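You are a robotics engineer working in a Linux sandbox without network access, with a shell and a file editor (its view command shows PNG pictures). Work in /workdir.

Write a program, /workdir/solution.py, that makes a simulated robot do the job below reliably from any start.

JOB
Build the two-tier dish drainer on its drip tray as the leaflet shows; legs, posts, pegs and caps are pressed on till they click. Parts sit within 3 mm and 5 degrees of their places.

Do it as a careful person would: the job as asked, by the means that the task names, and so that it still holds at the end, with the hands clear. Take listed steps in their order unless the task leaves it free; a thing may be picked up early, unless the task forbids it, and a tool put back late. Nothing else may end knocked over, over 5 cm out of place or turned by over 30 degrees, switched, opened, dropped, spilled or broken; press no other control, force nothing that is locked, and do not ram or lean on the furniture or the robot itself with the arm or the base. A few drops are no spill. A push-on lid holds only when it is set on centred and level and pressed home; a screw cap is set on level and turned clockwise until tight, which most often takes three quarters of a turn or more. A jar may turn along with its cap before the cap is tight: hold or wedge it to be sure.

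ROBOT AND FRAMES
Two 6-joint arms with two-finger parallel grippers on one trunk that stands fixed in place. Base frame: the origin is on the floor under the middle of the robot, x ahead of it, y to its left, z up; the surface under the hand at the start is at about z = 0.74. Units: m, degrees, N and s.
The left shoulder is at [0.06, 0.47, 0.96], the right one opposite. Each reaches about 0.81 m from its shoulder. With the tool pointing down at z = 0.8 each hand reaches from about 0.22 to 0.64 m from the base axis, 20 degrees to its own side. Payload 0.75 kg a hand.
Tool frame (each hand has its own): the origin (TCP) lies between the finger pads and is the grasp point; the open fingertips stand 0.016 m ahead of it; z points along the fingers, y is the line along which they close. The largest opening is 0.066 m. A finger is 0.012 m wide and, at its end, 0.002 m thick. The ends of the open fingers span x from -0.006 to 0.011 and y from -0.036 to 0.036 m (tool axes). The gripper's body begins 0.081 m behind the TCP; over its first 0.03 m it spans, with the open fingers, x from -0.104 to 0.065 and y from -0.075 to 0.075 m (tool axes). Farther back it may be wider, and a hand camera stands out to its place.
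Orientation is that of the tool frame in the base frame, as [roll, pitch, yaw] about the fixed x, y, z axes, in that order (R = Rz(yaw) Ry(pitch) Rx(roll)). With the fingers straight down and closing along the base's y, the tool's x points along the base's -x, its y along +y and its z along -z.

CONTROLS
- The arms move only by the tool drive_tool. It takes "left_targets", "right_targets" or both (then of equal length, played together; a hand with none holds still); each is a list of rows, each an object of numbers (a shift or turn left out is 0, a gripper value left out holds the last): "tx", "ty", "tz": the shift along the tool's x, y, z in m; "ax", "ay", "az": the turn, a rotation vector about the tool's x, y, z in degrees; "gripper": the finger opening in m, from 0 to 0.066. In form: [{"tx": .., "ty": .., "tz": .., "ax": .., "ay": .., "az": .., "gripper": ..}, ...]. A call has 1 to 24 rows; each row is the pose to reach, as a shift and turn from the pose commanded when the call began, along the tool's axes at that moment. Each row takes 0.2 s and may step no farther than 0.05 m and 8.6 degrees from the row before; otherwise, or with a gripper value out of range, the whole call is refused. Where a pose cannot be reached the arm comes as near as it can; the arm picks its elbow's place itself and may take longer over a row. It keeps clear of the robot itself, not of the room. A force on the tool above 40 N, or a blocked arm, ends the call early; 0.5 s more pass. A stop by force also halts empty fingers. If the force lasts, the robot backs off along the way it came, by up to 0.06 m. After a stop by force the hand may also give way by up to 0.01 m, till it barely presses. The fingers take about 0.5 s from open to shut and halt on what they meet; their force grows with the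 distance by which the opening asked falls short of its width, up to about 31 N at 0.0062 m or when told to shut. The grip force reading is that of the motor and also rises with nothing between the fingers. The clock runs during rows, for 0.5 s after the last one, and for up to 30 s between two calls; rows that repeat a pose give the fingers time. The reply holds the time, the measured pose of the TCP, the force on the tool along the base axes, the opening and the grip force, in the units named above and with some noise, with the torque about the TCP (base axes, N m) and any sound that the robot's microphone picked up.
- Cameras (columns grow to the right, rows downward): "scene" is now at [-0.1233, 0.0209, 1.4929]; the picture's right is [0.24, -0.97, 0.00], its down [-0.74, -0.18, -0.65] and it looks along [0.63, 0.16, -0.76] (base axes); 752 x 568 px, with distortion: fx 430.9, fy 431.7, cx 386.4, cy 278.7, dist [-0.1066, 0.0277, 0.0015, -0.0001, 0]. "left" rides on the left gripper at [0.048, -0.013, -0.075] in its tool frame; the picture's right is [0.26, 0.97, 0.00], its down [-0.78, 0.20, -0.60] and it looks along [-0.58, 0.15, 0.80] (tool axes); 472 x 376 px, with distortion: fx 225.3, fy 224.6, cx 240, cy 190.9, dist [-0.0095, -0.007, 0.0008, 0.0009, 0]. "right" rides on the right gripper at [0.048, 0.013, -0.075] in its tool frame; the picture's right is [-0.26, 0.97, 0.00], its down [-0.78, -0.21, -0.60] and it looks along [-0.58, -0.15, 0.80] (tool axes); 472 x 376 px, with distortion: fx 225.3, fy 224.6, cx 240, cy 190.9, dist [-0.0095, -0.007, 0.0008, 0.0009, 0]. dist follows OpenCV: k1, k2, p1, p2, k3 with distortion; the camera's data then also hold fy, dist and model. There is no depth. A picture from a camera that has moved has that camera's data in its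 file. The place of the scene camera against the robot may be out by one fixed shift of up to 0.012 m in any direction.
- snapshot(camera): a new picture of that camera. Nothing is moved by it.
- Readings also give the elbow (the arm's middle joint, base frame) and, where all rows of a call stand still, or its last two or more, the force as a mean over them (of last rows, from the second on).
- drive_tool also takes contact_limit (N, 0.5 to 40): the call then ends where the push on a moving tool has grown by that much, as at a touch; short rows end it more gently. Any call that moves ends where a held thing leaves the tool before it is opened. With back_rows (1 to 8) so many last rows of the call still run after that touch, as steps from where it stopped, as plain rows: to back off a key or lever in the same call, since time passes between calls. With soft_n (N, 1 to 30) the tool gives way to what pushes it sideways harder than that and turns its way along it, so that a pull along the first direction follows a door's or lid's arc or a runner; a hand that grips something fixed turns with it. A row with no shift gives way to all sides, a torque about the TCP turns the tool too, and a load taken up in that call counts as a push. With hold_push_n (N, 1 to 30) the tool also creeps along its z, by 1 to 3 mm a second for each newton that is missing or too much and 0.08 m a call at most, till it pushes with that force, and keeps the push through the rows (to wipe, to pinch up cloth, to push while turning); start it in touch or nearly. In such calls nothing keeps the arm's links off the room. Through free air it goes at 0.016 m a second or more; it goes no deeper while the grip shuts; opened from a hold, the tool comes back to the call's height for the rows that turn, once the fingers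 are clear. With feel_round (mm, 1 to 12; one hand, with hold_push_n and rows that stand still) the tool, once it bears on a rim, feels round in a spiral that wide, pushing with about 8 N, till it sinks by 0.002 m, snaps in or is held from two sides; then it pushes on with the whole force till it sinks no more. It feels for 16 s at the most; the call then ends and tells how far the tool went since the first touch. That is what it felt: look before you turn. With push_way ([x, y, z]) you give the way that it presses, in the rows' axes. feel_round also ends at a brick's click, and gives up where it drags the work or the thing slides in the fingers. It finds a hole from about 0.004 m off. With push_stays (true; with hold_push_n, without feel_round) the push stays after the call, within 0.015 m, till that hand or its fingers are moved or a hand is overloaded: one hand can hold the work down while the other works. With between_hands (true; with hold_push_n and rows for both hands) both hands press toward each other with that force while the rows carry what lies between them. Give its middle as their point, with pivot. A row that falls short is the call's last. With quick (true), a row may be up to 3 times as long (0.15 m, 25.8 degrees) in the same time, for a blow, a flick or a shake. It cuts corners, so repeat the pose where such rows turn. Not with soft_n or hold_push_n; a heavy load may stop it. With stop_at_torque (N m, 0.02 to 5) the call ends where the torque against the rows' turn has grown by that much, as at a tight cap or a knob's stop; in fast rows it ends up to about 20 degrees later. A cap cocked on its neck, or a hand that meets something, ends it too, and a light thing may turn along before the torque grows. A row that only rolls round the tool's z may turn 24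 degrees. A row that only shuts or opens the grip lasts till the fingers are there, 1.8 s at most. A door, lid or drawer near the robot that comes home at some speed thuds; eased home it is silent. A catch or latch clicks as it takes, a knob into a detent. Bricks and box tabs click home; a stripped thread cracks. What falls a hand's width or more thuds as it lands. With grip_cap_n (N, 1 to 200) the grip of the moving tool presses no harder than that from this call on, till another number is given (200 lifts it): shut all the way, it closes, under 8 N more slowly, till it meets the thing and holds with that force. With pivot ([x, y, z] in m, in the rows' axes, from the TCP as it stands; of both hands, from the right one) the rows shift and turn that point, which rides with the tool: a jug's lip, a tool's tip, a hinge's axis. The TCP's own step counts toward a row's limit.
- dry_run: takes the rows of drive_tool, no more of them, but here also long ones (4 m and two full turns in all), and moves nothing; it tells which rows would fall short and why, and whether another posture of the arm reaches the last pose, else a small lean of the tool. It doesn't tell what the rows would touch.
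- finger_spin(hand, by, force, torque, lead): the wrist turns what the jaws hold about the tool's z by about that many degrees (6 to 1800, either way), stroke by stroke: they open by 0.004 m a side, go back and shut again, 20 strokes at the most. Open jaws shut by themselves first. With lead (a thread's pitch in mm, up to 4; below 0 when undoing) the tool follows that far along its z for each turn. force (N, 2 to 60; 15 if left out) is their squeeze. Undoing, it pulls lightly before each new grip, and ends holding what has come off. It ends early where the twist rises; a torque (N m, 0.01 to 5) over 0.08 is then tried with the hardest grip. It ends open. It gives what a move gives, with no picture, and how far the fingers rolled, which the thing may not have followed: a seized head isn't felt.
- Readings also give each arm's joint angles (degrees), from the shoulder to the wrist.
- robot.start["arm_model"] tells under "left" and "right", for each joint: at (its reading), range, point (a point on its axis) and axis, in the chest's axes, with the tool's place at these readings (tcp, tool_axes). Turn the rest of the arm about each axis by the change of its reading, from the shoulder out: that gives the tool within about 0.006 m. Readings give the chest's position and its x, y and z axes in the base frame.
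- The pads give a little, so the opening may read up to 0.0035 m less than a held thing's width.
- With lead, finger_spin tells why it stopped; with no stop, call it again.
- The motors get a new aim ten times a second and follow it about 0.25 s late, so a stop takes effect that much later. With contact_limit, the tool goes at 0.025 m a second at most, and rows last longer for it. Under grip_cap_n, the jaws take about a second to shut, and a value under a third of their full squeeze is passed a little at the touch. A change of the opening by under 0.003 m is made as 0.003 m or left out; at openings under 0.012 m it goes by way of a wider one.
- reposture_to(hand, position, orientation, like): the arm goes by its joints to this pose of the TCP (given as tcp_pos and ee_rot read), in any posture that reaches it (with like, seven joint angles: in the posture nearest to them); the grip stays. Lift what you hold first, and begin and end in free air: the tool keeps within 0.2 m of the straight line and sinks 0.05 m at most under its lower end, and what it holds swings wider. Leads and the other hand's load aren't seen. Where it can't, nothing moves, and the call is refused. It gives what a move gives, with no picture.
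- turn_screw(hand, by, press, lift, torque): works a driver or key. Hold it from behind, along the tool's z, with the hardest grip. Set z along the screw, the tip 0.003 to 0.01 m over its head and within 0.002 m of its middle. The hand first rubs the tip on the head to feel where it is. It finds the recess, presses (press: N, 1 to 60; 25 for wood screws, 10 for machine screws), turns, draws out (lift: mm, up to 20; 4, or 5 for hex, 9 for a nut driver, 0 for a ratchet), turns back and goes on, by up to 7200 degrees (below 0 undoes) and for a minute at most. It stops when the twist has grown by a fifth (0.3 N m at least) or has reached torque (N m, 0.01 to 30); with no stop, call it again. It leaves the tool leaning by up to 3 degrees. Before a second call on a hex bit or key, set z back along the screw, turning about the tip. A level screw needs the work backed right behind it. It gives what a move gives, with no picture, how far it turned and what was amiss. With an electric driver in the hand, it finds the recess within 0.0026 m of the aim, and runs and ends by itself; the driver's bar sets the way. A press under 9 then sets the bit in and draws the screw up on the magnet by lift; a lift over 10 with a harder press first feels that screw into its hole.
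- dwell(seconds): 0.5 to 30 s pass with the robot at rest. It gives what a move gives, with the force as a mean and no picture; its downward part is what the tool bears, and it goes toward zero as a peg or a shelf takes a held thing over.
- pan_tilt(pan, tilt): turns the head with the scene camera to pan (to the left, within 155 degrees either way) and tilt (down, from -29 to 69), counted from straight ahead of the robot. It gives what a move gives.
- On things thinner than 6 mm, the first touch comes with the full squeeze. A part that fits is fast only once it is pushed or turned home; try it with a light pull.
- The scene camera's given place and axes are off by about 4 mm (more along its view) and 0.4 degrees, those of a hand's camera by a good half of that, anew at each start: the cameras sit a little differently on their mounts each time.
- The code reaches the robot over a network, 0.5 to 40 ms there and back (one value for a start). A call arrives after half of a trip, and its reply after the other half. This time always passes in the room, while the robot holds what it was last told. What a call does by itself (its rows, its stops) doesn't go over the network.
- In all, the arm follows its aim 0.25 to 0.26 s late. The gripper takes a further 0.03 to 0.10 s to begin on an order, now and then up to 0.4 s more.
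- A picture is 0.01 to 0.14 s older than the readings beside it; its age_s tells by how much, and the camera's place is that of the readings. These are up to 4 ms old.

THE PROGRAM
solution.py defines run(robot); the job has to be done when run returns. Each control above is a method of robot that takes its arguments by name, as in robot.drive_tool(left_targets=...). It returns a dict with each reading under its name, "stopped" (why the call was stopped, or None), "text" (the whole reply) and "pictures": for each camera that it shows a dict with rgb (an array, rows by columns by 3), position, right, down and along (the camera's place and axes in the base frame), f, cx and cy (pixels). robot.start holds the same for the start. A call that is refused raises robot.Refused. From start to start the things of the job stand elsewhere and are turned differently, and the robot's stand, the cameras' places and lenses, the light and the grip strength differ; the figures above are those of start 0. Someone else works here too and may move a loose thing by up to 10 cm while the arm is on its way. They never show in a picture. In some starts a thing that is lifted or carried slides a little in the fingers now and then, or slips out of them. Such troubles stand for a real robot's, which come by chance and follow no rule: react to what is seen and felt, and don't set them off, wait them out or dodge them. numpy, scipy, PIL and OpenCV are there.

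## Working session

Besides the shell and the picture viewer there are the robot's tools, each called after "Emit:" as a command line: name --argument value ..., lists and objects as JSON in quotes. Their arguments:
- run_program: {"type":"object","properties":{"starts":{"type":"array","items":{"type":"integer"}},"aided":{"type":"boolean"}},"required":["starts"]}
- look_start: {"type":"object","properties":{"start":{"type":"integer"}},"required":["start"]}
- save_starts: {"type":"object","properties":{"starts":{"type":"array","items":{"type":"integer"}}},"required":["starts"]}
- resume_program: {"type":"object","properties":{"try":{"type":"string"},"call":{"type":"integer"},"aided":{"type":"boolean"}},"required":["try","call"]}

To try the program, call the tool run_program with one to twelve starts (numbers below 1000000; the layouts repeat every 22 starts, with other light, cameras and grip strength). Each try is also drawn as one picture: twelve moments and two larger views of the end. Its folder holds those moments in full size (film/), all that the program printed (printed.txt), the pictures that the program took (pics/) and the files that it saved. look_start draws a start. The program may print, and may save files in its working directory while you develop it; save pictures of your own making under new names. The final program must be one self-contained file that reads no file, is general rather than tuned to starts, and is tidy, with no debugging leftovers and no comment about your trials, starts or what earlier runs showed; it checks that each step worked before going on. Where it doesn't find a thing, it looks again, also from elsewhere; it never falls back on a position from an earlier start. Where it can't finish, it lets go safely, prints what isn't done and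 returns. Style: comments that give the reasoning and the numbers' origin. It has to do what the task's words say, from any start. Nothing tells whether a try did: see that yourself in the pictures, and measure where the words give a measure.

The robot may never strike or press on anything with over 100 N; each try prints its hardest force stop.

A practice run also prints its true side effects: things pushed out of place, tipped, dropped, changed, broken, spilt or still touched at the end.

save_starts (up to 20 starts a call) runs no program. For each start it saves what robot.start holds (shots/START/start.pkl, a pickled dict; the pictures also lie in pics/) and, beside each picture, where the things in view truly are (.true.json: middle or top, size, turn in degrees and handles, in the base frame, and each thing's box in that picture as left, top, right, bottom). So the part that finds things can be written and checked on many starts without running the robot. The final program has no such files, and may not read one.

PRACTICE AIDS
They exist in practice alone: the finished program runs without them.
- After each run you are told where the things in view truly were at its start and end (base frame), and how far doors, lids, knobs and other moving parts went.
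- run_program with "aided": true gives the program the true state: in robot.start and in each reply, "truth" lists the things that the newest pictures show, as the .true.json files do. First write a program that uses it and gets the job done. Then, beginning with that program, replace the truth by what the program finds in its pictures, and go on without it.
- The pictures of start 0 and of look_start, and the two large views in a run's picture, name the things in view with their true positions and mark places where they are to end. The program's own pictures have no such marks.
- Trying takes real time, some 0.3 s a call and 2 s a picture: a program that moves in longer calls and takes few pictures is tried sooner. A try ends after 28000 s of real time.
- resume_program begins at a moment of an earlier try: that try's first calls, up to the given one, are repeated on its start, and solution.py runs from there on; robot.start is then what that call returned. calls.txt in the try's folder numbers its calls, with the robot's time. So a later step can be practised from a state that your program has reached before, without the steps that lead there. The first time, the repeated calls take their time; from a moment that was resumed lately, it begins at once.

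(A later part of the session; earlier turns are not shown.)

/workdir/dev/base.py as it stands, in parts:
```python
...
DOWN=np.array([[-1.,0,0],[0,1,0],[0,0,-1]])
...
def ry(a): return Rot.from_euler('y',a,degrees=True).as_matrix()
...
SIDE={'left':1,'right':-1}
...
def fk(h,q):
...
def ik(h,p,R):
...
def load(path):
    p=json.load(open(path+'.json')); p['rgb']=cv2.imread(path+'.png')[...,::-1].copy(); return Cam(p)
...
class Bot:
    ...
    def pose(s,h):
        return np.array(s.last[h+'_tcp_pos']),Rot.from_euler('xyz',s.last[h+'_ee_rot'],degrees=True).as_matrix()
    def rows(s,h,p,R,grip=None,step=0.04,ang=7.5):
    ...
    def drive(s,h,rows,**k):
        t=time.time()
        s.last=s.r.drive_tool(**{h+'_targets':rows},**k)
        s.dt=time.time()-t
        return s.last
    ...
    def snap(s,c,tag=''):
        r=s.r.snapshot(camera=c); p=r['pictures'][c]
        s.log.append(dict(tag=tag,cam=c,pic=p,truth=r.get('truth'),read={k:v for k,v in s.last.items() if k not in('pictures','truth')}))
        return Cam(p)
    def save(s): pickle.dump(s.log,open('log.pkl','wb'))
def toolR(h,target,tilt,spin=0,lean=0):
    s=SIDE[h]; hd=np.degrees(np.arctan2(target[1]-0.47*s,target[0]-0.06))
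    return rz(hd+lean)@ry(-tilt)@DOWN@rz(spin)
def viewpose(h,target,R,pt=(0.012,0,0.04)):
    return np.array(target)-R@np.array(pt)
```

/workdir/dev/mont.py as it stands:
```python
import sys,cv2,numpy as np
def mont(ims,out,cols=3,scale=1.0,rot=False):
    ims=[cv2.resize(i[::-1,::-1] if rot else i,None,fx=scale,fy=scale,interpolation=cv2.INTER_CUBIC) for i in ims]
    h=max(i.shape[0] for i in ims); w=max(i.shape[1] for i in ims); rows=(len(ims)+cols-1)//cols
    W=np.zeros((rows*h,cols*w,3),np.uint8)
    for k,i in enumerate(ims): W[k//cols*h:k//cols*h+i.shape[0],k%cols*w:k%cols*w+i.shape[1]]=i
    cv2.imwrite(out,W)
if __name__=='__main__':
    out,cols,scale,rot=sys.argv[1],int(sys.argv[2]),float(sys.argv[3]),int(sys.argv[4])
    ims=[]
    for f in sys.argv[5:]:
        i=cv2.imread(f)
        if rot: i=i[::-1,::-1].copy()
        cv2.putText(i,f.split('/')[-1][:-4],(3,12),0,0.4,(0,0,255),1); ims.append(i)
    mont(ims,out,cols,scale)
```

```bash
cd /workdir; python3 -c "
import pickle
for s in range(22):
    d=pickle.load(open(f'shots/{s}/start.pkl','rb'));p=d['pictures']
    print(s,p['scene']['f'],p['scene']['rgb'].shape,p['scene']['position'],p['left']['f'],p['right']['f'],d['head pan, tilt'],d['left_tcp_pos'],d['right_tcp_pos'],d['left_ee_rot'],d['right_ee_rot'])
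"
cat >> dev/base.py <<'E'
def jmove(b,h,p,R,grip=None):
    s=ik(h,p,R)
    if s is None: print('unreachable',p); return False
    q1=s[0]; p0,R0=b.pose(h); q0=np.delete(b.last[h+'_joint angles'],2)
    n=1
    while True:
        P=[fk(h,q0+(q1-q0)*i/n) for i in range(n+1)]
        if all(np.linalg.norm(a[0]-c[0])<0.045 and Rot.from_matrix(a[1].T@c[1]).magnitude()<np.radians(8) for a,c in zip(P,P[1:])): break
        n+=1
    for k in range(0,n,24):
        p0,R0=P[k]; rows=[]
        for a,A in P[k+1:k+25]:
            r=dict(zip(('tx','ty','tz','ax','ay','az'),map(float,np.r_[R0.T@(a-p0),Rot.from_matrix(R0.T@A).as_rotvec(degrees=True)])))
            if grip is not None: r['gripper']=grip
            rows.append(r)
        b.drive(h,rows)
        if 'reach' in b.last['text'] or b.last['stopped']: print(b.last['text'])
    q,Q=b.pose(h)
    print(h,'jmove',np.round(p,3),q1.round(),'err mm',np.round((q-p)*1e3,1),'deg',np.round(Rot.from_matrix(Q@R.T).as_rotvec(degrees=True),1),'%.1fs'%b.dt)
    return True
E
cat > solution.py <<'E'
import sys,os
sys.path.insert(0,'/workdir/dev')
from base import *
def run(robot):
    b=Bot(robot); t0=time.time()
    tray=[t for t in robot.start['truth'] if t['name']=='drip tray'][0]; c=np.array(tray['centre'])
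    for h in SIDE: jmove(b,h,[0.35,0.45*SIDE[h],1.0],DOWN)
    rng=np.random.default_rng(int(c[1]*1000)%1000)
    for h in SIDE:
        jmove(b,h,[0.55,0.4*SIDE[h],1.1],ry(-55)@DOWN)
        for g in (0.066,0.045,0.022,0.004):
            b.drive(h,[dict(gripper=g)]*3); b.snap(h,'finger')
        b.drive(h,[dict(gripper=0.066)]*3)
        n=0
        for k in range(300):
            t=c+rng.uniform(-1,1,3)*[0.07,0.13,0]
            R=toolR(h,t,rng.uniform(0,40),rng.uniform(-90,90),rng.uniform(-50,50)); d=rng.uniform(.10,.2)
            p=viewpose(h,t,R,(-0.15*d,0,d)); s=ik(h,p,R)
            if s is None or s[1]>0.595 or s[0][4]<20 or s[0][1]>68 or p[2]<0.87: continue
            jmove(b,h,p,R); b.snap(h,'cal'); n+=1
            if n==10: break
        jmove(b,h,[0.35,0.45*SIDE[h],1.0],DOWN)
    b.snap('scene')
    h='left'
    if abs(c[1]-0.179)<0.002:
      jmove(b,h,[0.5,0.2,0.9],toolR(h,[.5,.2],20)); steps=[]
      for ax in np.eye(3):
        for d in [1]*7+[-1]*10:
            p,R=b.pose(h); v=R.T@ax*d*0.001
            b.drive(h,[dict(tx=v[0],ty=v[1],tz=v[2])]); q,Q=b.pose(h)
            print(ax*d,np.round((q-p)*1e3,1),b.last[h+'_joint angles'],b.last[h+'_contact_force'])
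    b.save(); print('real',time.time()-t0)
E
```

```text
0 430.9 (568, 752, 3) [-0.1233  0.0209  1.4929] 225.3 225.3 [14.0, 49.4] [0.3479, 0.3003, 1.0457] [0.3462, -0.0635, 1.009] [179.4, -1.0, 179.8] [-178.9, -0.8, -179.6]
1 350.3 (568, 752, 3) [-0.1192 -0.0017  1.4952] 225.3 225.3 [-1.1, 47.9] [0.3467, 0.6938, 1.0616] [0.3669, -0.1984, 0.989] [-179.1, -1.3, -179.8] [-179.2, -0.9, -179.8]
2 323.4 (568, 752, 3) [-0.1318  0.0179  1.4822] 225.3 225.3 [13.4, 56.9] [0.3171, 0.1586, 1.0674] [0.3179, -0.1545, 1.0478] [179.1, -0.7, 179.9] [-179.0, -0.8, -179.7]
3 409.8 (568, 752, 3) [-0.1336 -0.0045  1.4783] 225.3 225.3 [-3.5, 59.8] [0.33, 0.1275, 1.0458] [0.3197, -0.1499, 1.0422] [179.1, -0.8, 179.8] [-179.1, -0.8, -179.7]
4 384.6 (568, 752, 3) [-0.1299  0.0093  1.4826] 225.3 225.3 [6.9, 56.6] [0.3192, 0.1536, 1.037] [0.283, -0.0538, 1.0297] [179.0, -0.7, 179.9] [-178.8, -0.7, -179.7]
5 348.3 (568, 752, 3) [-0.1307 -0.0064  1.4814] 225.3 225.3 [-4.7, 57.5] [0.3776, 0.1791, 1.0061] [0.338, -0.0999, 0.9858] [179.1, -1.0, 179.9] [-179.1, -0.7, -179.7]
6 402.1 (568, 752, 3) [-0.1324 -0.0169  1.4812] 225.3 225.3 [-12.8, 57.6] [0.2803, 0.0711, 1.0459] [0.4188, -0.2527, 1.025] [178.9, -0.6, 179.8] [-179.4, -0.9, -179.9]
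7 367.1 (568, 752, 3) [-0.1265  0.004   1.4858] 225.3 225.3 [2.8, 54.3] [0.3398, 0.0966, 0.9837] [0.3097, -0.1704, 1.0539] [179.0, -0.8, 179.8] [-179.0, -0.8, -179.9]
8 441.8 (568, 752, 3) [-1.2580e-01 -1.3000e-03  1.4866e+00] 225.3 225.3 [-0.9, 53.7] [0.3772, 0.2469, 0.9958] [0.2796, -0.0715, 1.0333] [179.4, -0.9, 179.8] [-178.9, -0.6, -179.7]
9 421.8 (568, 752, 3) [-0.1225 -0.0094  1.4914] 225.3 225.3 [-6.3, 50.4] [0.3328, 0.1193, 1.002] [0.3761, -0.1799, 0.9912] [179.1, -0.7, 179.8] [-179.2, -0.9, -179.8]
10 361.4 (568, 752, 3) [-0.1372 -0.0102  1.4755] 225.3 225.3 [-8.3, 62.0] [0.2779, 0.0805, 1.0519] [0.3915, -0.2837, 1.064] [178.9, -0.6, 179.7] [-179.4, -0.9, -179.9]
11 341.4 (568, 752, 3) [-0.1272 -0.0253  1.4896] 225.3 225.3 [-17.5, 51.6] [0.3381, 0.1019, 1.0254] [0.3812, -0.2755, 1.0738] [178.9, -0.9, 179.7] [-179.4, -1.0, -179.8]
12 334.6 (568, 752, 3) [-0.1167 -0.0251  1.5048] 225.3 225.3 [-15.5, 41.8] [0.3629, 0.6674, 0.9789] [0.3489, -0.23, 1.0] [-179.3, -1.3, -179.8] [-179.3, -0.8, -179.8]
13 406.6 (568, 752, 3) [-0.1297 -0.0132  1.4834] 225.3 225.3 [-9.7, 56.0] [0.3194, 0.1513, 1.0246] [0.3184, -0.154, 1.0513] [179.0, -0.8, 179.7] [-179.2, -0.7, -179.7]
14 363.2 (568, 752, 3) [-0.1283 -0.0216  1.487 ] 225.3 225.3 [-15.3, 53.4] [0.2873, 0.0294, 1.0415] [0.4111, -0.2529, 0.9824] [178.8, -0.6, 179.7] [-179.5, -1.0, -179.7]
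15 413.1 (568, 752, 3) [-0.124  -0.0088  1.4892] 225.3 225.3 [-6.0, 51.8] [0.2858, 0.0415, 1.0633] [0.3568, -0.2168, 0.971] [178.8, -0.6, 179.7] [-179.3, -0.8, -179.7]
16 442.3 (568, 752, 3) [-0.124  -0.0188  1.4914] 225.3 225.3 [-12.8, 50.4] [0.3313, 0.1232, 1.0026] [0.3165, -0.1573, 1.0234] [179.0, -0.8, 179.9] [-179.0, -0.8, -179.8]
17 326.8 (568, 752, 3) [-0.1236  0.0035  1.4893] 225.3 225.3 [2.5, 51.8] [0.3798, 0.3339, 1.0448] [0.3462, -0.0577, 0.9762] [179.6, -1.2, 179.9] [-178.9, -0.8, -179.5]
18 412.5 (568, 752, 3) [-0.1329 -0.0141  1.4802] 225.3 225.3 [-10.8, 58.4] [0.2866, 0.036, 1.0586] [0.417, -0.2913, 1.0511] [178.9, -0.7, 179.7] [-179.3, -1.0, 179.9]
19 406.5 (568, 752, 3) [-0.1279 -0.0227  1.4879] 225.3 225.3 [-15.9, 52.8] [0.3391, 0.0989, 1.0291] [0.2969, -0.7431, 0.9942] [179.0, -0.7, 179.8] [178.9, -1.1, 179.9]
20 328.9 (568, 752, 3) [-0.127  -0.0125  1.4863] 225.3 225.3 [-8.9, 54.0] [0.387, 0.2314, 0.9804] [0.3386, -0.0985, 1.0062] [179.3, -0.9, 179.9] [-178.9, -0.8, -179.7]
21 400.9 (568, 752, 3) [-0.1248 -0.0043  1.4878] 225.3 225.3 [-3.0, 52.8] [0.3764, 0.1809, 0.98] [0.3243, -0.1389, 0.9879] [179.1, -0.9, 179.8] [-179.1, -0.7, -179.7]
```

Emit:
run_program --starts '[0,1,4,8]' --aided true

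```text
start 0: the program ran to its end; ended at 131 s after 118 calls; force stops 0; side effects: none; picture: runs/006_start0/film.png
truly, at the start (base frame, m): drip tray middle [0.491, 0.179, 0.751], turned -91.0 degrees; cutlery cup middle [0.644, 0.093, 0.783], turned 125.0 degrees; plate tier middle [0.403, 0.526, 0.761], turned 126.0 degrees; glass tier middle [0.441, -0.165, 0.761], turned -87.0 degrees; short leg middle [0.656, 0.198, 0.75], turned 177.0 degrees; long post middle [0.629, 0.491, 0.801], turned -92.0 degrees; corner cap middle [0.3, 0.1, 0.751], turned 44.0 degrees; short leg middle [0.335, 0.199, 0.75], turned 133.0 degrees; long post middle [0.626, 0.433, 0.801], turned -92.0 degrees; corner cap middle [0.372, 0.257, 0.751], turned -95.0 degrees; short leg middle [0.271, 0.313, 0.75], turned 4.0 degrees; long post middle [0.623, 0.375, 0.801], turned -92.0 degrees; corner cap middle [0.314, -0.02, 0.751], turned -174.0 degrees; short leg middle [0.347, 0.308, 0.75], turned -21.0 degrees; long post middle [0.621, 0.317, 0.801], turned -92.0 degrees; corner cap middle [0.26, -0.028, 0.751], turned -169.0 degrees
truly, at the end (base frame, m): drip tray middle [0.491, 0.179, 0.751], turned -91.0 degrees; cutlery cup middle [0.644, 0.093, 0.783], turned 125.0 degrees; plate tier middle [0.403, 0.526, 0.761], turned 126.0 degrees; glass tier middle [0.441, -0.165, 0.761], turned -87.0 degrees; short leg middle [0.656, 0.198, 0.75], turned 177.0 degrees; long post middle [0.629, 0.491, 0.801], turned -92.0 degrees; corner cap middle [0.3, 0.1, 0.751], turned 44.0 degrees; short leg middle [0.335, 0.199, 0.75], turned 133.0 degrees; long post middle [0.626, 0.433, 0.801], turned -92.0 degrees; corner cap middle [0.372, 0.257, 0.751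], turned -95.0 degrees; short leg middle [0.271, 0.313, 0.75], turned 4.0 degrees; long post middle [0.623, 0.375, 0.801], turned -92.0 degrees; corner cap middle [0.314, -0.02, 0.751], turned -174.0 degrees; short leg middle [0.347, 0.308, 0.75], turned -21.0 degrees; long post middle [0.621, 0.317, 0.801], turned -92.0 degrees; corner cap middle [0.26, -0.028, 0.751], turned -169.0 degrees
.] [-0.4  0.9 -0.1] [31.2, 23.5, 0.0, 92.4, -0.4, 45.3, -0.4] [2.9, -1.8, -0.8]
[-0. -1. -0.] [0.  0.  0.1] [31.1, 23.5, 0.0, 92.4, -0.4, 45.3, -0.4] [1.9, -1.4, -0.1]
[-0. -1. -0.] [0. 0. 0.] [31.1, 23.5, 0.0, 92.4, -0.4, 45.3, -0.4] [2.8, -0.7, -0.5]
[-0. -1. -0.] [0.  0.1 0.1] [31.1, 23.5, 0.0, 92.4, -0.4, 45.3, -0.5] [1.1, -0.9, -0.7]
[-0. -1. -0.] [-0.1  0.1  0.1] [31.1, 23.5, 0.0, 92.4, -0.4, 45.4, -0.5] [0.5, -0.7, -1.1]
[-0. -1. -0.] [-0.4 -0.1  0.1] [31.2, 23.5, 0.0, 92.4, -0.5, 45.5, -0.4] [-1.3, 0.6, -1.1]
[-0. -1. -0.] [-0.5 -0.8  0.1] [31.3, 23.5, 0.0, 92.4, -0.6, 45.5, -0.2] [-0.3, 1.6, -0.7]
[-0. -1. -0.] [-0.6 -1.4  0.3] [31.5, 23.5, 0.0, 92.3, -0.6, 45.5, 0.0] [-1.4, 0.9, -0.9]
[-0. -1. -0.] [ 0.6 -1.   1.3] [31.6, 23.5, 0.0, 92.1, -0.7, 45.6, 0.1] [-2.1, 0.7, -1.1]
[-0. -1. -0.] [ 0.1 -0.2  0.2] [31.6, 23.5, 0.0, 92.0, -0.7, 45.6, 0.2] [-0.7, 0.7, -0.3]
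[-0. -1. -0.] [-0.2 -1.6  0.5] [31.8, 23.5, 0.0, 91.9, -0.8, 45.6, 0.4] [-1.2, 1.6, 0.2]
[0. 0. 1.] [-0.3 -0.4  0.1] [31.9, 23.5, 0.0, 91.9, -0.8, 45.7, 0.5] [-1.3, 1.1, -1.1]
[0. 0. 1.] [ 0.4 -0.2  1.2] [31.9, 23.5, 0.0, 91.7, -0.8, 45.9, 0.5] [-1.2, 1.4, -1.2]
[0. 0. 1.] [-0.2  0.1  0. ] [31.9, 23.5, 0.0, 91.6, -0.8, 46.0, 0.5] [-0.4, 1.3, -0.6]
[0. 0. 1.] [-0.1  0.   0.5] [31.9, 23.5, 0.0, 91.5, -0.8, 46.3, 0.5] [-1.7, 0.7, -1.0]
[0. 0. 1.] [ 0.  -0.1  0.6] [31.9, 23.5, 0.0, 91.4, -0.8, 46.5, 0.5] [-0.6, 0.4, -0.7]
[0. 0. 1.] [-0.5 -0.3  0. ] [31.9, 23.5, 0.0, 91.4, -0.8, 46.7, 0.6] [-1.8, 0.4, -1.3]
[0. 0. 1.] [-0.4  0.2 -0.1] [31.9, 23.5, 0.0, 91.3, -0.8, 46.8, 0.6] [-0.3, 1.1, -1.2]
[-0. -0. -1.] [ 0.9 -0.4  1.5] [32.0, 23.5, 0.0, 91.1, -0.8, 46.8, 0.6] [-0.8, 0.2, -1.1]
[-0. -0. -1.] [ 0.1 -0.1  0.2] [32.0, 23.4, 0.0, 91.1, -0.8, 46.8, 0.6] [-0.5, 0.4, -0.7]
[-0. -0. -1.] [ 0.9 -0.5  0. ] [32.0, 23.4, 0.0, 91.1, -0.8, 46.5, 0.6] [-0.7, 0.4, 0.9]
[-0. -0. -1.] [ 0.5 -0.3  0.2] [32.0, 23.4, 0.0, 91.1, -0.8, 46.4, 0.6] [-0.6, 0.1, -0.4]
[-0. -0. -1.] [ 0.2 -0.4  0.5] [32.0, 23.4, 0.0, 91.1, -0.8, 46.3, 0.6] [-0.4, -0.3, -0.7]
[-0. -0. -1.] [ 0.5 -0.5  0.2] [32.0, 23.4, 0.0, 91.1, -0.8, 46.0, 0.6] [0.6, 0.1, 0.1]
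[-0. -0. -1.] [ 0.4 -0.3  0.1] [32.0, 23.4, 0.0, 91.1, -0.8, 45.9, 0.6] [1.0, 0.4, 0.4]
[-0. -0. -1.] [ 0.3 -0.1  0. ] [32.0, 23.4, 0.0, 91.1, -0.8, 45.8, 0.6] [1.2, -0.6, 0.7]
[-0. -0. -1.] [ 0.3 -0.2  0. ] [32.0, 23.4, 0.0, 91.1, -0.8, 45.6, 0.6] [-0.4, -0.5, 0.8]
[-0. -0. -1.] [ 0.   0.  -0.1] [32.0, 23.5, 0.0, 91.1, -0.8, 45.6, 0.6] [0.2, -0.6, 0.8]
real 197.08894085884094

start 1: the program ran to its end; ended at 80 s after 65 calls; force stops 0; side effects: none; picture: runs/006_start1/film.png
truly, at the start (base frame, m): drip tray middle [0.507, -0.033, 0.751], turned -92.0 degrees; cutlery cup middle [0.729, -0.276, 0.783], turned 9.0 degrees; plate tier middle [0.406, 0.343, 0.761], turned 22.0 degrees; glass tier middle [0.58, -0.55, 0.761], turned -10.0 degrees; short leg middle [0.31, -0.01, 0.75], turned -10.0 degrees; long post middle [0.604, 0.396, 0.801], turned -89.0 degrees; corner cap middle [0.351, -0.134, 0.751], turned 37.0 degrees; short leg middle [0.64, 0.067, 0.75], turned -161.0 degrees; long post middle [0.605, 0.338, 0.801], turned -89.0 degrees; corner cap middle [0.586, -0.363, 0.751], turned -35.0 degrees; short leg middle [0.313, 0.166, 0.75], turned 22.0 degrees; long post middle [0.606, 0.28, 0.801], turned -89.0 degrees; corner cap middle [0.668, -0.136, 0.751], turned -166.0 degrees; short leg middle [0.506, 0.184, 0.75], turned -68.0 degrees; long post middle [0.606, 0.222, 0.801], turned -89.0 degrees; corner cap middle [0.292, 0.042, 0.751], turned 72.0 degrees
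truly, at the end (base frame, m): drip tray middle [0.507, -0.033, 0.751], turned -92.0 degrees; cutlery cup middle [0.729, -0.276, 0.783], turned 9.0 degrees; plate tier middle [0.406, 0.343, 0.761], turned 22.0 degrees; glass tier middle [0.58, -0.55, 0.761], turned -10.0 degrees; short leg middle [0.31, -0.01, 0.75], turned -10.0 degrees; long post middle [0.604, 0.396, 0.801], turned -89.0 degrees; corner cap middle [0.351, -0.134, 0.751], turned 37.0 degrees; short leg middle [0.64, 0.067, 0.75], turned -161.0 degrees; long post middle [0.605, 0.338, 0.801], turned -89.0 degrees; corner cap middle [0.586, -0.363, 0.751], turned -35.0 degrees; short leg middle [0.313, 0.166, 0.75], turned 22.0 degrees; long post middle [0.606, 0.28, 0.801], turned -89.0 degrees; corner cap middle [0.668, -0.136, 0.751], turned -166.0 degrees; short leg middle [0.506, 0.184, 0.75], turned -68.0 degrees; long post middle [0.606, 0.222, 0.801], turned -89.0 degrees; corner cap middle [0.292, 0.042, 0.751], turned 72.0 degrees
.024 0.924] [54. 29. 77. -4. 53. 53.] err mm [ 1.8 -1.  -9.6] deg [ 0.6  0.5 -0.9] 2.1s
left jmove [0.422 0.043 0.886] [50. 34. 76. -3. 53. 94.] err mm [-2.9  1.5 11. ] deg [-0.7 -0.6 -0. ] 1.9s
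left jmove [0.425 0.218 0.886] [  20.   16.  114.   53.   43. -101.] err mm [-0.7 -3.4 -6.2] deg [-0.6  0.9  0.5] 4.3s
left jmove [0.446 0.076 0.875] [45. 45. 56.  1. 78. 28.] err mm [0.9 3.  5.5] deg [-0.2 -0.7 -0.1] 4.0s
left jmove [ 0.359 -0.018  0.894] [ 66.  39.  67. -26.  63. 111.] err mm [  1.2  -0.3 -13.9] deg [1.4 0.7 0.3] 2.0s
left jmove [ 0.439 -0.027  0.907] [ 58.  48.  48. -19.  67. 113.] err mm [ 0.4  2.5 13.2] deg [-0.5 -0.8 -0.2] 1.0s
left jmove [0.475 0.106 0.901] [ 38.  30.  81.  11.  49. -65.] err mm [ -3.7  -3.5 -10.3] deg [0.2 1.  0.6] 4.2s
left jmove [0.389 0.155 0.906] [ 46.  10. 112. -10.  31. -66.] err mm [3.7 2.1 3.2] deg [-0.6 -0.2  0.7] 1.9s
left jmove [0.36  0.111 0.905] [ 59.  15. 106. -32.  41.  51.] err mm [-3.6  5.3  3.9] deg [ 0.1 -0.8 -0.5] 3.2s
left jmove [0.35 0.45 1.  ] [  4. -12. 114.  -0.  77.   4.] err mm [ 3.1 -4.4 -2.6] deg [-0.8 -0.2 -0.2] 3.0s
right jmove [ 0.55 -0.4   1.1 ] [ 12.  -4. 104. -22.  28.  26.] err mm [-3.  -2.  -4.4] deg [-0.3  0.6 -0.2] 3.6s
right jmove [ 0.48  -0.093  0.878] [ 40.  39.  67.   6.  62. -34.] err mm [ 1.5 -0.5  2.5] deg [-0.6 -0.6 -0.1] 3.7s
right jmove [ 0.429 -0.032  0.918] [52. 44. 49. -7. 80.  6.] err mm [ 0.2  0.1 -0.7] deg [ 0.4 -0.   0.7] 1.9s
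right jmove [ 0.393 -0.066  0.898] [49. 24. 90.  4. 45. 10.] err mm [ 1.4  0.5 -5.1] deg [-1.2  0.4  0.2] 1.5s
right jmove [ 0.45  -0.009  0.928] [ 54.  50.  38. -14.  82.  13.] err mm [ 1.6 -4.7  8.4] deg [ 1.  -0.1 -0.5] 1.6s
right jmove [ 0.469 -0.114  0.912] [ 42.  37.  64.  -3.  74. -63.] err mm [ -0.6   3.7 -10.8] deg [-0.4  0.3 -0.6] 2.8s
right jmove [ 0.396 -0.112  0.895] [ 54.  24.  92. -22.  54. 140.] err mm [ 1.8 -3.5  2.9] deg [-0.1 -0.4  0.4] 6.9s
right jmove [ 0.513 -0.089  0.935] [ 43.  49.  37. -10.  86.   4.] err mm [-3.1  0.   7.6] deg [ 0.4 -0.4 -0.2] 4.6s
right jmove [ 0.429 -0.02   0.895] [ 53.  30.  85. -11.  33. -62.] err mm [  3.   -1.5 -10. ] deg [-0.7  0.5 -0.3] 3.5s
right jmove [ 0.493 -0.133  0.876] [38. 42. 61.  1. 74. 25.] err mm [-4.   1.9  8.3] deg [ 0.9 -0.7  1.2] 5.2s
right jmove [ 0.387 -0.05   0.918] [53. 28. 78. -3. 60. 91.] err mm [ 4.8  0.7 -7.4] deg [-0.9  0.5 -0.4] 2.5s
right jmove [ 0.35 -0.45  1.  ] [  4. -12. 114.   0.  77.   4.] err mm [-1.2 -0.2  0.9] deg [ 1.7 -0.5 -0.7] 3.3s
real 138.52065539360046

start 4: the program ran to its end; ended at 80 s after 65 calls; force stops 0; side effects: none; picture: runs/006_start4/film.png
truly, at the start (base frame, m): drip tray middle [0.491, 0.034, 0.751], turned -91.0 degrees; cutlery cup middle [0.52, -0.505, 0.783], turned -85.0 degrees; plate tier middle [0.349, 0.346, 0.761], turned -89.0 degrees; glass tier middle [0.44, -0.302, 0.761], turned -90.0 degrees; short leg middle [0.332, 0.162, 0.75], turned 52.0 degrees; long post middle [0.495, 0.428, 0.801], turned -59.0 degrees; corner cap middle [0.637, -0.041, 0.751], turned 50.0 degrees; short leg middle [0.264, 0.112, 0.75], turned -101.0 degrees; long post middle [0.525, 0.379, 0.801], turned -59.0 degrees; corner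 cap middle [0.309, 0.036, 0.751], turned -60.0 degrees; short leg middle [0.354, -0.15, 0.75], turned 174.0 degrees; long post middle [0.555, 0.329, 0.801], turned -59.0 degrees; corner cap middle [0.368, -0.029, 0.751], turned -168.0 degrees; short leg middle [0.295, -0.075, 0.75], turned 16.0 degrees; long post middle [0.585, 0.279, 0.801], turned -59.0 degrees; corner cap middle [0.33, -0.194, 0.751], turned -148.0 degrees
truly, at the end (base frame, m): drip tray middle [0.491, 0.034, 0.751], turned -91.0 degrees; cutlery cup middle [0.52, -0.505, 0.783], turned -85.0 degrees; plate tier middle [0.349, 0.346, 0.761], turned -89.0 degrees; glass tier middle [0.44, -0.302, 0.761], turned -90.0 degrees; short leg middle [0.332, 0.162, 0.75], turned 52.0 degrees; long post middle [0.495, 0.428, 0.801], turned -59.0 degrees; corner cap middle [0.637, -0.041, 0.751], turned 50.0 degrees; short leg middle [0.264, 0.112, 0.75], turned -101.0 degrees; long post middle [0.525, 0.379, 0.801], turned -59.0 degrees; corner cap middle [0.309, 0.036, 0.751], turned -60.0 degrees; short leg middle [0.354, -0.15, 0.75], turned 174.0 degrees; long post middle [0.555, 0.329, 0.801], turned -59.0 degrees; corner cap middle [0.368, -0.029, 0.751], turned -168.0 degrees; short leg middle [0.295, -0.075, 0.75], turned 16.0 degrees; long post middle [0.585, 0.279, 0.801], turned -59.0 degrees; corner cap middle [0.33, -0.194, 0.751], turned -148.0 degrees
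 jmove [0.486 0.135 0.929] [  35.   36.   63.   10.   76. -100.] err mm [-6.5  1.9 -9. ] deg [1.  0.8 0.2] 4.8s
left jmove [0.503 0.1   0.9  ] [  34.   42.   58.   18.   71. -144.] err mm [-1.4 -1.1  0.1] deg [ 0.5  0.3 -0.1] 1.6s
left jmove [0.529 0.087 0.913] [33. 47. 47. 19. 74.  1.] err mm [-0.   0.   0.2] deg [-0.4 -0.4 -0.7] 4.9s
left jmove [0.424 0.059 0.943] [49. 39. 54. -0. 83. 55.] err mm [ 5.7 -0.4 -9.3] deg [0.2 0.5 0.4] 1.9s
left jmove [0.462 0.206 0.914] [ 33.  21.  91.   1.  57. -40.] err mm [-3.6 -2.4  4.2] deg [0.  0.2 0.6] 2.3s
left jmove [0.441 0.068 0.911] [48. 26. 87. -5. 39.  3.] err mm [-2.3  7.7  3.9] deg [ 0.1 -0.2 -0.1] 1.3s
left jmove [0.422 0.151 0.91 ] [41. 23. 87. -0. 61. 18.] err mm [-1.1 -3.5 -9. ] deg [ 0.6  0.3 -0.6] 1.2s
left jmove [0.426 0.077 0.873] [ 52.  25. 101. -32.  24. -18.] err mm [ 7.1  0.2 11.5] deg [-0.9 -0.7  1.2] 2.8s
left jmove [ 0.414 -0.044  0.875] [ 63.  44.  65. -31.  49. 103.] err mm [-1.8  2.8  0.8] deg [ 0.3 -0.3 -0.6] 4.0s
left jmove [0.35 0.45 1.  ] [  4. -12. 114.  -0.  77.   4.] err mm [-1.4 -4.1 -5.7] deg [-1.2 -0.1  0.3] 4.6s
right jmove [ 0.55 -0.4   1.1 ] [ 12.  -4. 104. -22.  28.  26.] err mm [-4.8 -4.8 -3.7] deg [-0.5  0.9 -0.4] 3.1s
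right jmove [ 0.444 -0.039  0.876] [ 52.  39.  68. -12.  58.  59.] err mm [ 1.3 -2.1 -4.2] deg [-1.3 -0.5  0.5] 4.3s
right jmove [ 0.479 -0.141  0.876] [  26.   32.   89.   46.   51. -163.] err mm [-1.   2.6 -8.5] deg [ 0.3  1.1 -0.1] 6.0s
right jmove [0.435 0.053 0.881] [56. 45. 60. -9. 46. 11.] err mm [ 2.3 -5.4  7.9] deg [-0.4 -0.7 -0. ] 4.9s
right jmove [ 0.458 -0.131  0.871] [ 42.  25.  97.  -7.  32. -65.] err mm [-1.9  5.1 -7.7] deg [ 0.1  0.5 -0.2] 3.2s
right jmove [ 0.461 -0.093  0.883] [ 42.  30.  84.   4.  44. -24.] err mm [-3.1 -3.8  7.2] deg [ 0.1 -0.9  0.7] 2.4s
right jmove [ 0.376 -0.016  0.886] [ 61.  31.  82. -22.  48. 100.] err mm [ 4.1 -1.3  1.4] deg [ 0.1  0.  -0.7] 3.5s
right jmove [ 0.485 -0.086  0.91 ] [40. 38. 63.  8. 66. 55.] err mm [ 0.3 -0.9 -0.4] deg [ 0.3 -0.1 -0.7] 1.7s
right jmove [ 0.368 -0.105  0.881] [ 55.  17. 108. -23.  31.  95.] err mm [ 1.9  1.2 -5. ] deg [-0.5  0.5  0.2] 1.7s
right jmove [0.403 0.055 0.899] [58. 49. 46. -3. 67. 67.] err mm [-0.9 -3.5  6.6] deg [ 0.1 -0.6 -0.8] 2.3s
right jmove [ 0.488 -0.135  0.902] [40. 29. 81. -5. 52.  1.] err mm [ 1.   4.7 -9. ] deg [0.1 1.3 0.4] 2.3s
right jmove [ 0.35 -0.45  1.  ] [  4. -12. 114.   0.  77.   4.] err mm [ 2.5 -0.2  2.1] deg [ 1.3 -1.1  0.8] 2.3s
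real 137.65999245643616

start 8: the program ran to its end; ended at 67 s after 65 calls; force stops 0; side effects: none; picture: runs/006_start8/film.png
truly, at the start (base frame, m): drip tray middle [0.513, 0.076, 0.751], turned -91.0 degrees; cutlery cup middle [0.576, -0.351, 0.783], turned -180.0 degrees; plate tier middle [0.44, 0.392, 0.761], turned -90.0 degrees; glass tier middle [0.396, -0.369, 0.761], turned 117.0 degrees; short leg middle [0.368, 0.024, 0.75], turned 4.0 degrees; long post middle [0.568, 0.467, 0.801], turned -83.0 degrees; corner cap middle [0.334, -0.189, 0.751], turned 3.0 degrees; short leg middle [0.3, 0.352, 0.75], turned 54.0 degrees; long post middle [0.575, 0.41, 0.801], turned -83.0 degrees; corner cap middle [0.282, -0.13, 0.751], turned 94.0 degrees; short leg middle [0.292, 0.139, 0.75], turned 94.0 degrees; long post middle [0.582, 0.352, 0.801], turned -83.0 degrees; corner cap middle [0.456, -0.135, 0.751], turned 147.0 degrees; short leg middle [0.317, 0.248, 0.75], turned -51.0 degrees; long post middle [0.589, 0.294, 0.801], turned -83.0 degrees; corner cap middle [0.365, 0.141, 0.751], turned -125.0 degrees
truly, at the end (base frame, m): drip tray middle [0.513, 0.076, 0.751], turned -91.0 degrees; cutlery cup middle [0.576, -0.351, 0.783], turned -180.0 degrees; plate tier middle [0.44, 0.392, 0.761], turned -90.0 degrees; glass tier middle [0.396, -0.369, 0.761], turned 117.0 degrees; short leg middle [0.368, 0.024, 0.75], turned 4.0 degrees; long post middle [0.568, 0.467, 0.801], turned -83.0 degrees; corner cap middle [0.334, -0.189, 0.751], turned 3.0 degrees; short leg middle [0.3, 0.352, 0.75], turned 54.0 degrees; long post middle [0.575, 0.41, 0.801], turned -83.0 degrees; corner cap middle [0.282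, -0.13, 0.751], turned 94.0 degrees; short leg middle [0.292, 0.139, 0.75], turned 94.0 degrees; long post middle [0.582, 0.352, 0.801], turned -83.0 degrees; corner cap middle [0.456, -0.135, 0.751], turned 147.0 degrees; short leg middle [0.317, 0.248, 0.75], turned -51.0 degrees; long post middle [0.589, 0.294, 0.801], turned -83.0 degrees; corner cap middle [0.365, 0.141, 0.751], turned -125.0 degrees
.3 -0.6] 2.5s
left jmove [0.521 0.066 0.891] [41. 49. 47.  1. 71. 56.] err mm [-0.9 -2.  -5.1] deg [0.2 1.  0.1] 2.9s
left jmove [0.471 0.131 0.917] [41. 22. 93. -6. 38. 53.] err mm [-0.5 -2.5 -6.5] deg [0.6 0.5 0.3] 1.8s
left jmove [0.396 0.109 0.878] [ 53.  19. 109. -37.  26.  78.] err mm [ 3.   1.7 -0.8] deg [-0.1 -0.4  0.3] 1.1s
left jmove [0.539 0.133 0.882] [34. 54. 37.  2. 87. 23.] err mm [-1.3  2.5  7.3] deg [-0.2 -0.8  0.3] 2.0s
left jmove [0.45  0.271 0.88 ] [ 21.  14. 111.  22.  39. -56.] err mm [-0.9 -4.2 -3.9] deg [-0.6  0.8 -0.5] 3.5s
left jmove [0.473 0.03  0.874] [46. 43. 62.  5. 56. 19.] err mm [1.5 3.6 3.2] deg [ 0.3 -0.5 -0.4] 1.8s
left jmove [0.471 0.074 0.901] [ 49.  36.  70. -16.  59.  -2.] err mm [ 2.9  1.4 -9.6] deg [0.3 0.3 1.6] 1.4s
left jmove [0.513 0.138 0.893] [ 37.  39.  64.  -2.  67. -52.] err mm [-2.6 -0.2 10.4] deg [-0.6 -0.6 -0.7] 1.6s
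left jmove [0.437 0.085 0.899] [47. 35. 68. -4. 69. 19.] err mm [ 0.7 -0.5 -9.3] deg [ 1.   0.5 -0.6] 2.3s
left jmove [0.35 0.45 1.  ] [  4. -12. 114.  -0.  77.   4.] err mm [-4.4 -0.4 -0.3] deg [-1.7 -0.4  0.6] 3.4s
right jmove [ 0.55 -0.4   1.1 ] [ 12.  -4. 104. -22.  28.  26.] err mm [-5.7 -4.6  0.1] deg [-0.3  0.6 -0.7] 2.3s
right jmove [ 0.422 -0.03   0.915] [ 54.  41.  56. -11.  75.   5.] err mm [ 6.   0.3 -0.9] deg [-0.5 -0.8 -0.2] 4.8s
right jmove [ 0.507 -0.117  0.875] [ 31.  35.  79.  30.  48. -66.] err mm [ -1.    1.4 -10.4] deg [-0.5  1.  -0.1] 2.7s
right jmove [ 0.438 -0.028  0.873] [ 52.  45.  57.  -8.  69. -33.] err mm [-3.4 -0.3  9.6] deg [ 0.8 -0.6  0.7] 2.0s
right jmove [ 0.464 -0.01   0.872] [ 57.  48.  56. -31.  63. 116.] err mm [ 4.5 -4.3  0.4] deg [-0.5  0.  -0.4] 5.2s
right jmove [0.454 0.016 0.9  ] [51. 44. 55. -0. 58. 31.] err mm [ -4.4  -0.1 -16.9] deg [-1.6  0.5 -0.2] 2.7s
right jmove [ 0.451 -0.041  0.9  ] [ 53.  35.  73. -22.  52.  57.] err mm [5.2 0.9 5.3] deg [ 1.2 -0.1  0.1] 1.9s
right jmove [ 0.432 -0.028  0.872] [ 52.  30.  91. -19.  22. -22.] err mm [-1.7  0.4  1.1] deg [ 0.1 -0.1 -0.9] 2.9s
right jmove [0.463 0.057 0.883] [ 50.  54.  40.   9.  60. -28.] err mm [-5.9  2.1  9.8] deg [ 0.1 -0.8  0.7] 2.0s
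right jmove [ 0.431 -0.041  0.884] [48. 44. 56.  3. 74. 16.] err mm [ 1.8  1.8 -8.9] deg [0.1 0.7 0.5] 2.1s
right jmove [ 0.461 -0.04   0.926] [ 45.  45.  47.   7.  79. -30.] err mm [-1.9 -4.9 -4.9] deg [-0.8  0.6 -0.7] 2.4s
right jmove [ 0.35 -0.45  1.  ] [  4. -12. 114.   0.  77.   4.] err mm [3.1 1.3 2.8] deg [ 2.3 -0.9  0.8] 3.6s
real 125.07362651824951
```

```bash
cd /workdir; ls runs; grep -h real runs/*/printed.txt; tail -n 53 runs/006_start0/printed.txt
```

```text
003_start0
004_start0
005_start0
006_start0
006_start1
006_start4
006_start8
real 197.08894085884094
real 138.52065539360046
real 137.65999245643616
real 125.07362651824951
left jmove [0.5 0.2 0.9] [32. 23. 91. -0. 46.  0.] err mm [-4.4  4.3 -3.6] deg [0.8 0.6 0.2] 2.2s
[1. 0. 0.] [ 1.6 -1.1  0.9] [31.6, 23.4, 0.0, 91.5, -0.6, 45.8, 0.3] [-1.3, 0.1, 0.1]
[1. 0. 0.] [ 1.1 -0.5 -0.1] [31.6, 23.6, 0.0, 91.2, -0.6, 45.9, 0.3] [-2.6, 1.1, 0.5]
[1. 0. 0.] [ 0.4 -0.2  0. ] [31.6, 23.7, 0.0, 91.0, -0.6, 45.9, 0.2] [-2.1, 1.4, -0.1]
[1. 0. 0.] [ 0.8 -0.6  0.7] [31.5, 23.8, 0.0, 90.7, -0.6, 46.2, 0.2] [-2.6, 1.7, 0.4]
[1. 0. 0.] [ 1.2 -0.4 -1. ] [31.5, 24.1, 0.0, 90.4, -0.6, 46.2, 0.1] [-3.2, 1.6, 0.2]
[1. 0. 0.] [ 0.7 -0.4 -0.6] [31.5, 24.3, 0.0, 90.1, -0.6, 46.3, 0.0] [-2.8, 0.8, 0.4]
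[1. 0. 0.] [1.4 0.2 0.6] [31.4, 24.4, 0.0, 89.8, -0.5, 46.5, -0.1] [-2.8, 1.5, -0.2]
[-1. -0. -0.] [ 0.4 -0.2  0.3] [31.4, 24.5, 0.0, 89.7, -0.5, 46.5, -0.1] [-0.8, 0.7, 0.8]
[-1. -0. -0.] [0.  0.1 0. ] [31.4, 24.5, 0.0, 89.7, -0.5, 46.5, -0.1] [-0.4, -0.1, 0.4]
[-1. -0. -0.] [ 0.4 -0.2  0.2] [31.4, 24.5, 0.0, 89.7, -0.5, 46.3, -0.1] [1.0, -0.8, 0.1]
[-1. -0. -0.] [-0.4  0.3 -0.6] [31.4, 24.4, 0.0, 89.9, -0.5, 46.2, -0.1] [1.4, -0.6, 0.6]
[-1. -0. -0.] [ 0.   0.1 -0.1] [31.4, 24.4, 0.0, 89.9, -0.5, 46.2, -0.1] [1.5, -1.6, -0.4]
[-1. -0. -0.] [-1.3  0.7 -1.8] [31.4, 24.4, 0.0, 90.2, -0.5, 46.2, -0.1] [1.1, -1.0, 0.3]
[-1. -0. -0.] [-1.7  1.  -2.6] [31.4, 24.4, 0.0, 90.7, -0.5, 45.9, -0.1] [1.8, -1.7, 0.4]
[-1. -0. -0.] [-0.5  0.3 -0.5] [31.4, 24.4, 0.0, 90.8, -0.5, 45.9, -0.1] [2.4, -1.1, 0.1]
[-1. -0. -0.] [-1.  -0.2 -0.9] [31.5, 24.4, 0.0, 91.0, -0.6, 45.8, 0.0] [1.9, -1.4, -1.4]
[-1. -0. -0.] [-1.4  0.8 -0.6] [31.5, 24.2, 0.0, 91.4, -0.6, 45.7, 0.0] [3.3, -0.7, -0.7]
[0. 1. 0.] [-0.5  0.2  0.4] [31.5, 24.0, 0.0, 91.6, -0.6, 45.6, 0.0] [3.3, -0.8, -0.1]
[0. 1. 0.] [-0.1  0.   0.5] [31.5, 24.0, 0.0, 91.7, -0.6, 45.6, 0.0] [3.0, -2.1, 0.3]
[0. 1. 0.] [-0.7  0.6 -0.6] [31.5, 23.9, 0.0, 91.9, -0.6, 45.5, 0.0] [3.2, -1.3, 0.4]
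[0. 1. 0.] [-0.7  0.4  0.6] [31.5, 23.7, 0.0, 92.1, -0.6, 45.4, 0.0] [1.6, -2.1, -0.1]
[0. 1. 0.] [ 0.   0.1 -0.1] [31.5, 23.7, 0.0, 92.2, -0.6, 45.4, 0.0] [2.0, -2.0, 1.0]
[0. 1. 0.] [0.8 1.5 0. ] [31.3, 23.7, 0.0, 92.2, -0.5, 45.4, -0.3] [3.0, -2.2, -0.6]
[0. 1. 0.] [-0.4  0.9 -0.1] [31.2, 23.5, 0.0, 92.4, -0.4, 45.3, -0.4] [2.9, -1.8, -0.8]
[-0. -1. -0.] [0.  0.  0.1] [31.1, 23.5, 0.0, 92.4, -0.4, 45.3, -0.4] [1.9, -1.4, -0.1]
[-0. -1. -0.] [0. 0. 0.] [31.1, 23.5, 0.0, 92.4, -0.4, 45.3, -0.4] [2.8, -0.7, -0.5]
[-0. -1. -0.] [0.  0.1 0.1] [31.1, 23.5, 0.0, 92.4, -0.4, 45.3, -0.5] [1.1, -0.9, -0.7]
[-0. -1. -0.] [-0.1  0.1  0.1] [31.1, 23.5, 0.0, 92.4, -0.4, 45.4, -0.5] [0.5, -0.7, -1.1]
[-0. -1. -0.] [-0.4 -0.1  0.1] [31.2, 23.5, 0.0, 92.4, -0.5, 45.5, -0.4] [-1.3, 0.6, -1.1]
[-0. -1. -0.] [-0.5 -0.8  0.1] [31.3, 23.5, 0.0, 92.4, -0.6, 45.5, -0.2] [-0.3, 1.6, -0.7]
[-0. -1. -0.] [-0.6 -1.4  0.3] [31.5, 23.5, 0.0, 92.3, -0.6, 45.5, 0.0] [-1.4, 0.9, -0.9]
[-0. -1. -0.] [ 0.6 -1.   1.3] [31.6, 23.5, 0.0, 92.1, -0.7, 45.6, 0.1] [-2.1, 0.7, -1.1]
[-0. -1. -0.] [ 0.1 -0.2  0.2] [31.6, 23.5, 0.0, 92.0, -0.7, 45.6, 0.2] [-0.7, 0.7, -0.3]
[-0. -1. -0.] [-0.2 -1.6  0.5] [31.8, 23.5, 0.0, 91.9, -0.8, 45.6, 0.4] [-1.2, 1.6, 0.2]
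[0. 0. 1.] [-0.3 -0.4  0.1] [31.9, 23.5, 0.0, 91.9, -0.8, 45.7, 0.5] [-1.3, 1.1, -1.1]
[0. 0. 1.] [ 0.4 -0.2  1.2] [31.9, 23.5, 0.0, 91.7, -0.8, 45.9, 0.5] [-1.2, 1.4, -1.2]
[0. 0. 1.] [-0.2  0.1  0. ] [31.9, 23.5, 0.0, 91.6, -0.8, 46.0, 0.5] [-0.4, 1.3, -0.6]
[0. 0. 1.] [-0.1  0.   0.5] [31.9, 23.5, 0.0, 91.5, -0.8, 46.3, 0.5] [-1.7, 0.7, -1.0]
[0. 0. 1.] [ 0.  -0.1  0.6] [31.9, 23.5, 0.0, 91.4, -0.8, 46.5, 0.5] [-0.6, 0.4, -0.7]
[0. 0. 1.] [-0.5 -0.3  0. ] [31.9, 23.5, 0.0, 91.4, -0.8, 46.7, 0.6] [-1.8, 0.4, -1.3]
[0. 0. 1.] [-0.4  0.2 -0.1] [31.9, 23.5, 0.0, 91.3, -0.8, 46.8, 0.6] [-0.3, 1.1, -1.2]
[-0. -0. -1.] [ 0.9 -0.4  1.5] [32.0, 23.5, 0.0, 91.1, -0.8, 46.8, 0.6] [-0.8, 0.2, -1.1]
[-0. -0. -1.] [ 0.1 -0.1  0.2] [32.0, 23.4, 0.0, 91.1, -0.8, 46.8, 0.6] [-0.5, 0.4, -0.7]
[-0. -0. -1.] [ 0.9 -0.5  0. ] [32.0, 23.4, 0.0, 91.1, -0.8, 46.5, 0.6] [-0.7, 0.4, 0.9]
[-0. -0. -1.] [ 0.5 -0.3  0.2] [32.0, 23.4, 0.0, 91.1, -0.8, 46.4, 0.6] [-0.6, 0.1, -0.4]
[-0. -0. -1.] [ 0.2 -0.4  0.5] [32.0, 23.4, 0.0, 91.1, -0.8, 46.3, 0.6] [-0.4, -0.3, -0.7]
[-0. -0. -1.] [ 0.5 -0.5  0.2] [32.0, 23.4, 0.0, 91.1, -0.8, 46.0, 0.6] [0.6, 0.1, 0.1]
[-0. -0. -1.] [ 0.4 -0.3  0.1] [32.0, 23.4, 0.0, 91.1, -0.8, 45.9, 0.6] [1.0, 0.4, 0.4]
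[-0. -0. -1.] [ 0.3 -0.1  0. ] [32.0, 23.4, 0.0, 91.1, -0.8, 45.8, 0.6] [1.2, -0.6, 0.7]
[-0. -0. -1.] [ 0.3 -0.2  0. ] [32.0, 23.4, 0.0, 91.1, -0.8, 45.6, 0.6] [-0.4, -0.5, 0.8]
[-0. -0. -1.] [ 0.   0.  -0.1] [32.0, 23.5, 0.0, 91.1, -0.8, 45.6, 0.6] [0.2, -0.6, 0.8]
real 197.08894085884094
```

```bash
cd /workdir; python3 -c "
import pickle,sys,cv2
sys.path.insert(0,'dev')
from mont import mont
import numpy as np
L=pickle.load(open('runs/006_start0/log.pkl','rb'))
F=[l for l in L if l['tag']=='finger']
print([l['read'][l['cam']+'_opening'] for l in F])
mont([(255*(l['pic']['rgb'][...,::-1]/255)**0.6).astype(np.uint8) for l in F],'/tmp/a.png',4,0.9)"
```

```text
[0.0659, 0.0449, 0.0218, 0.0039, 0.0659, 0.0449, 0.0218, 0.0039]
```

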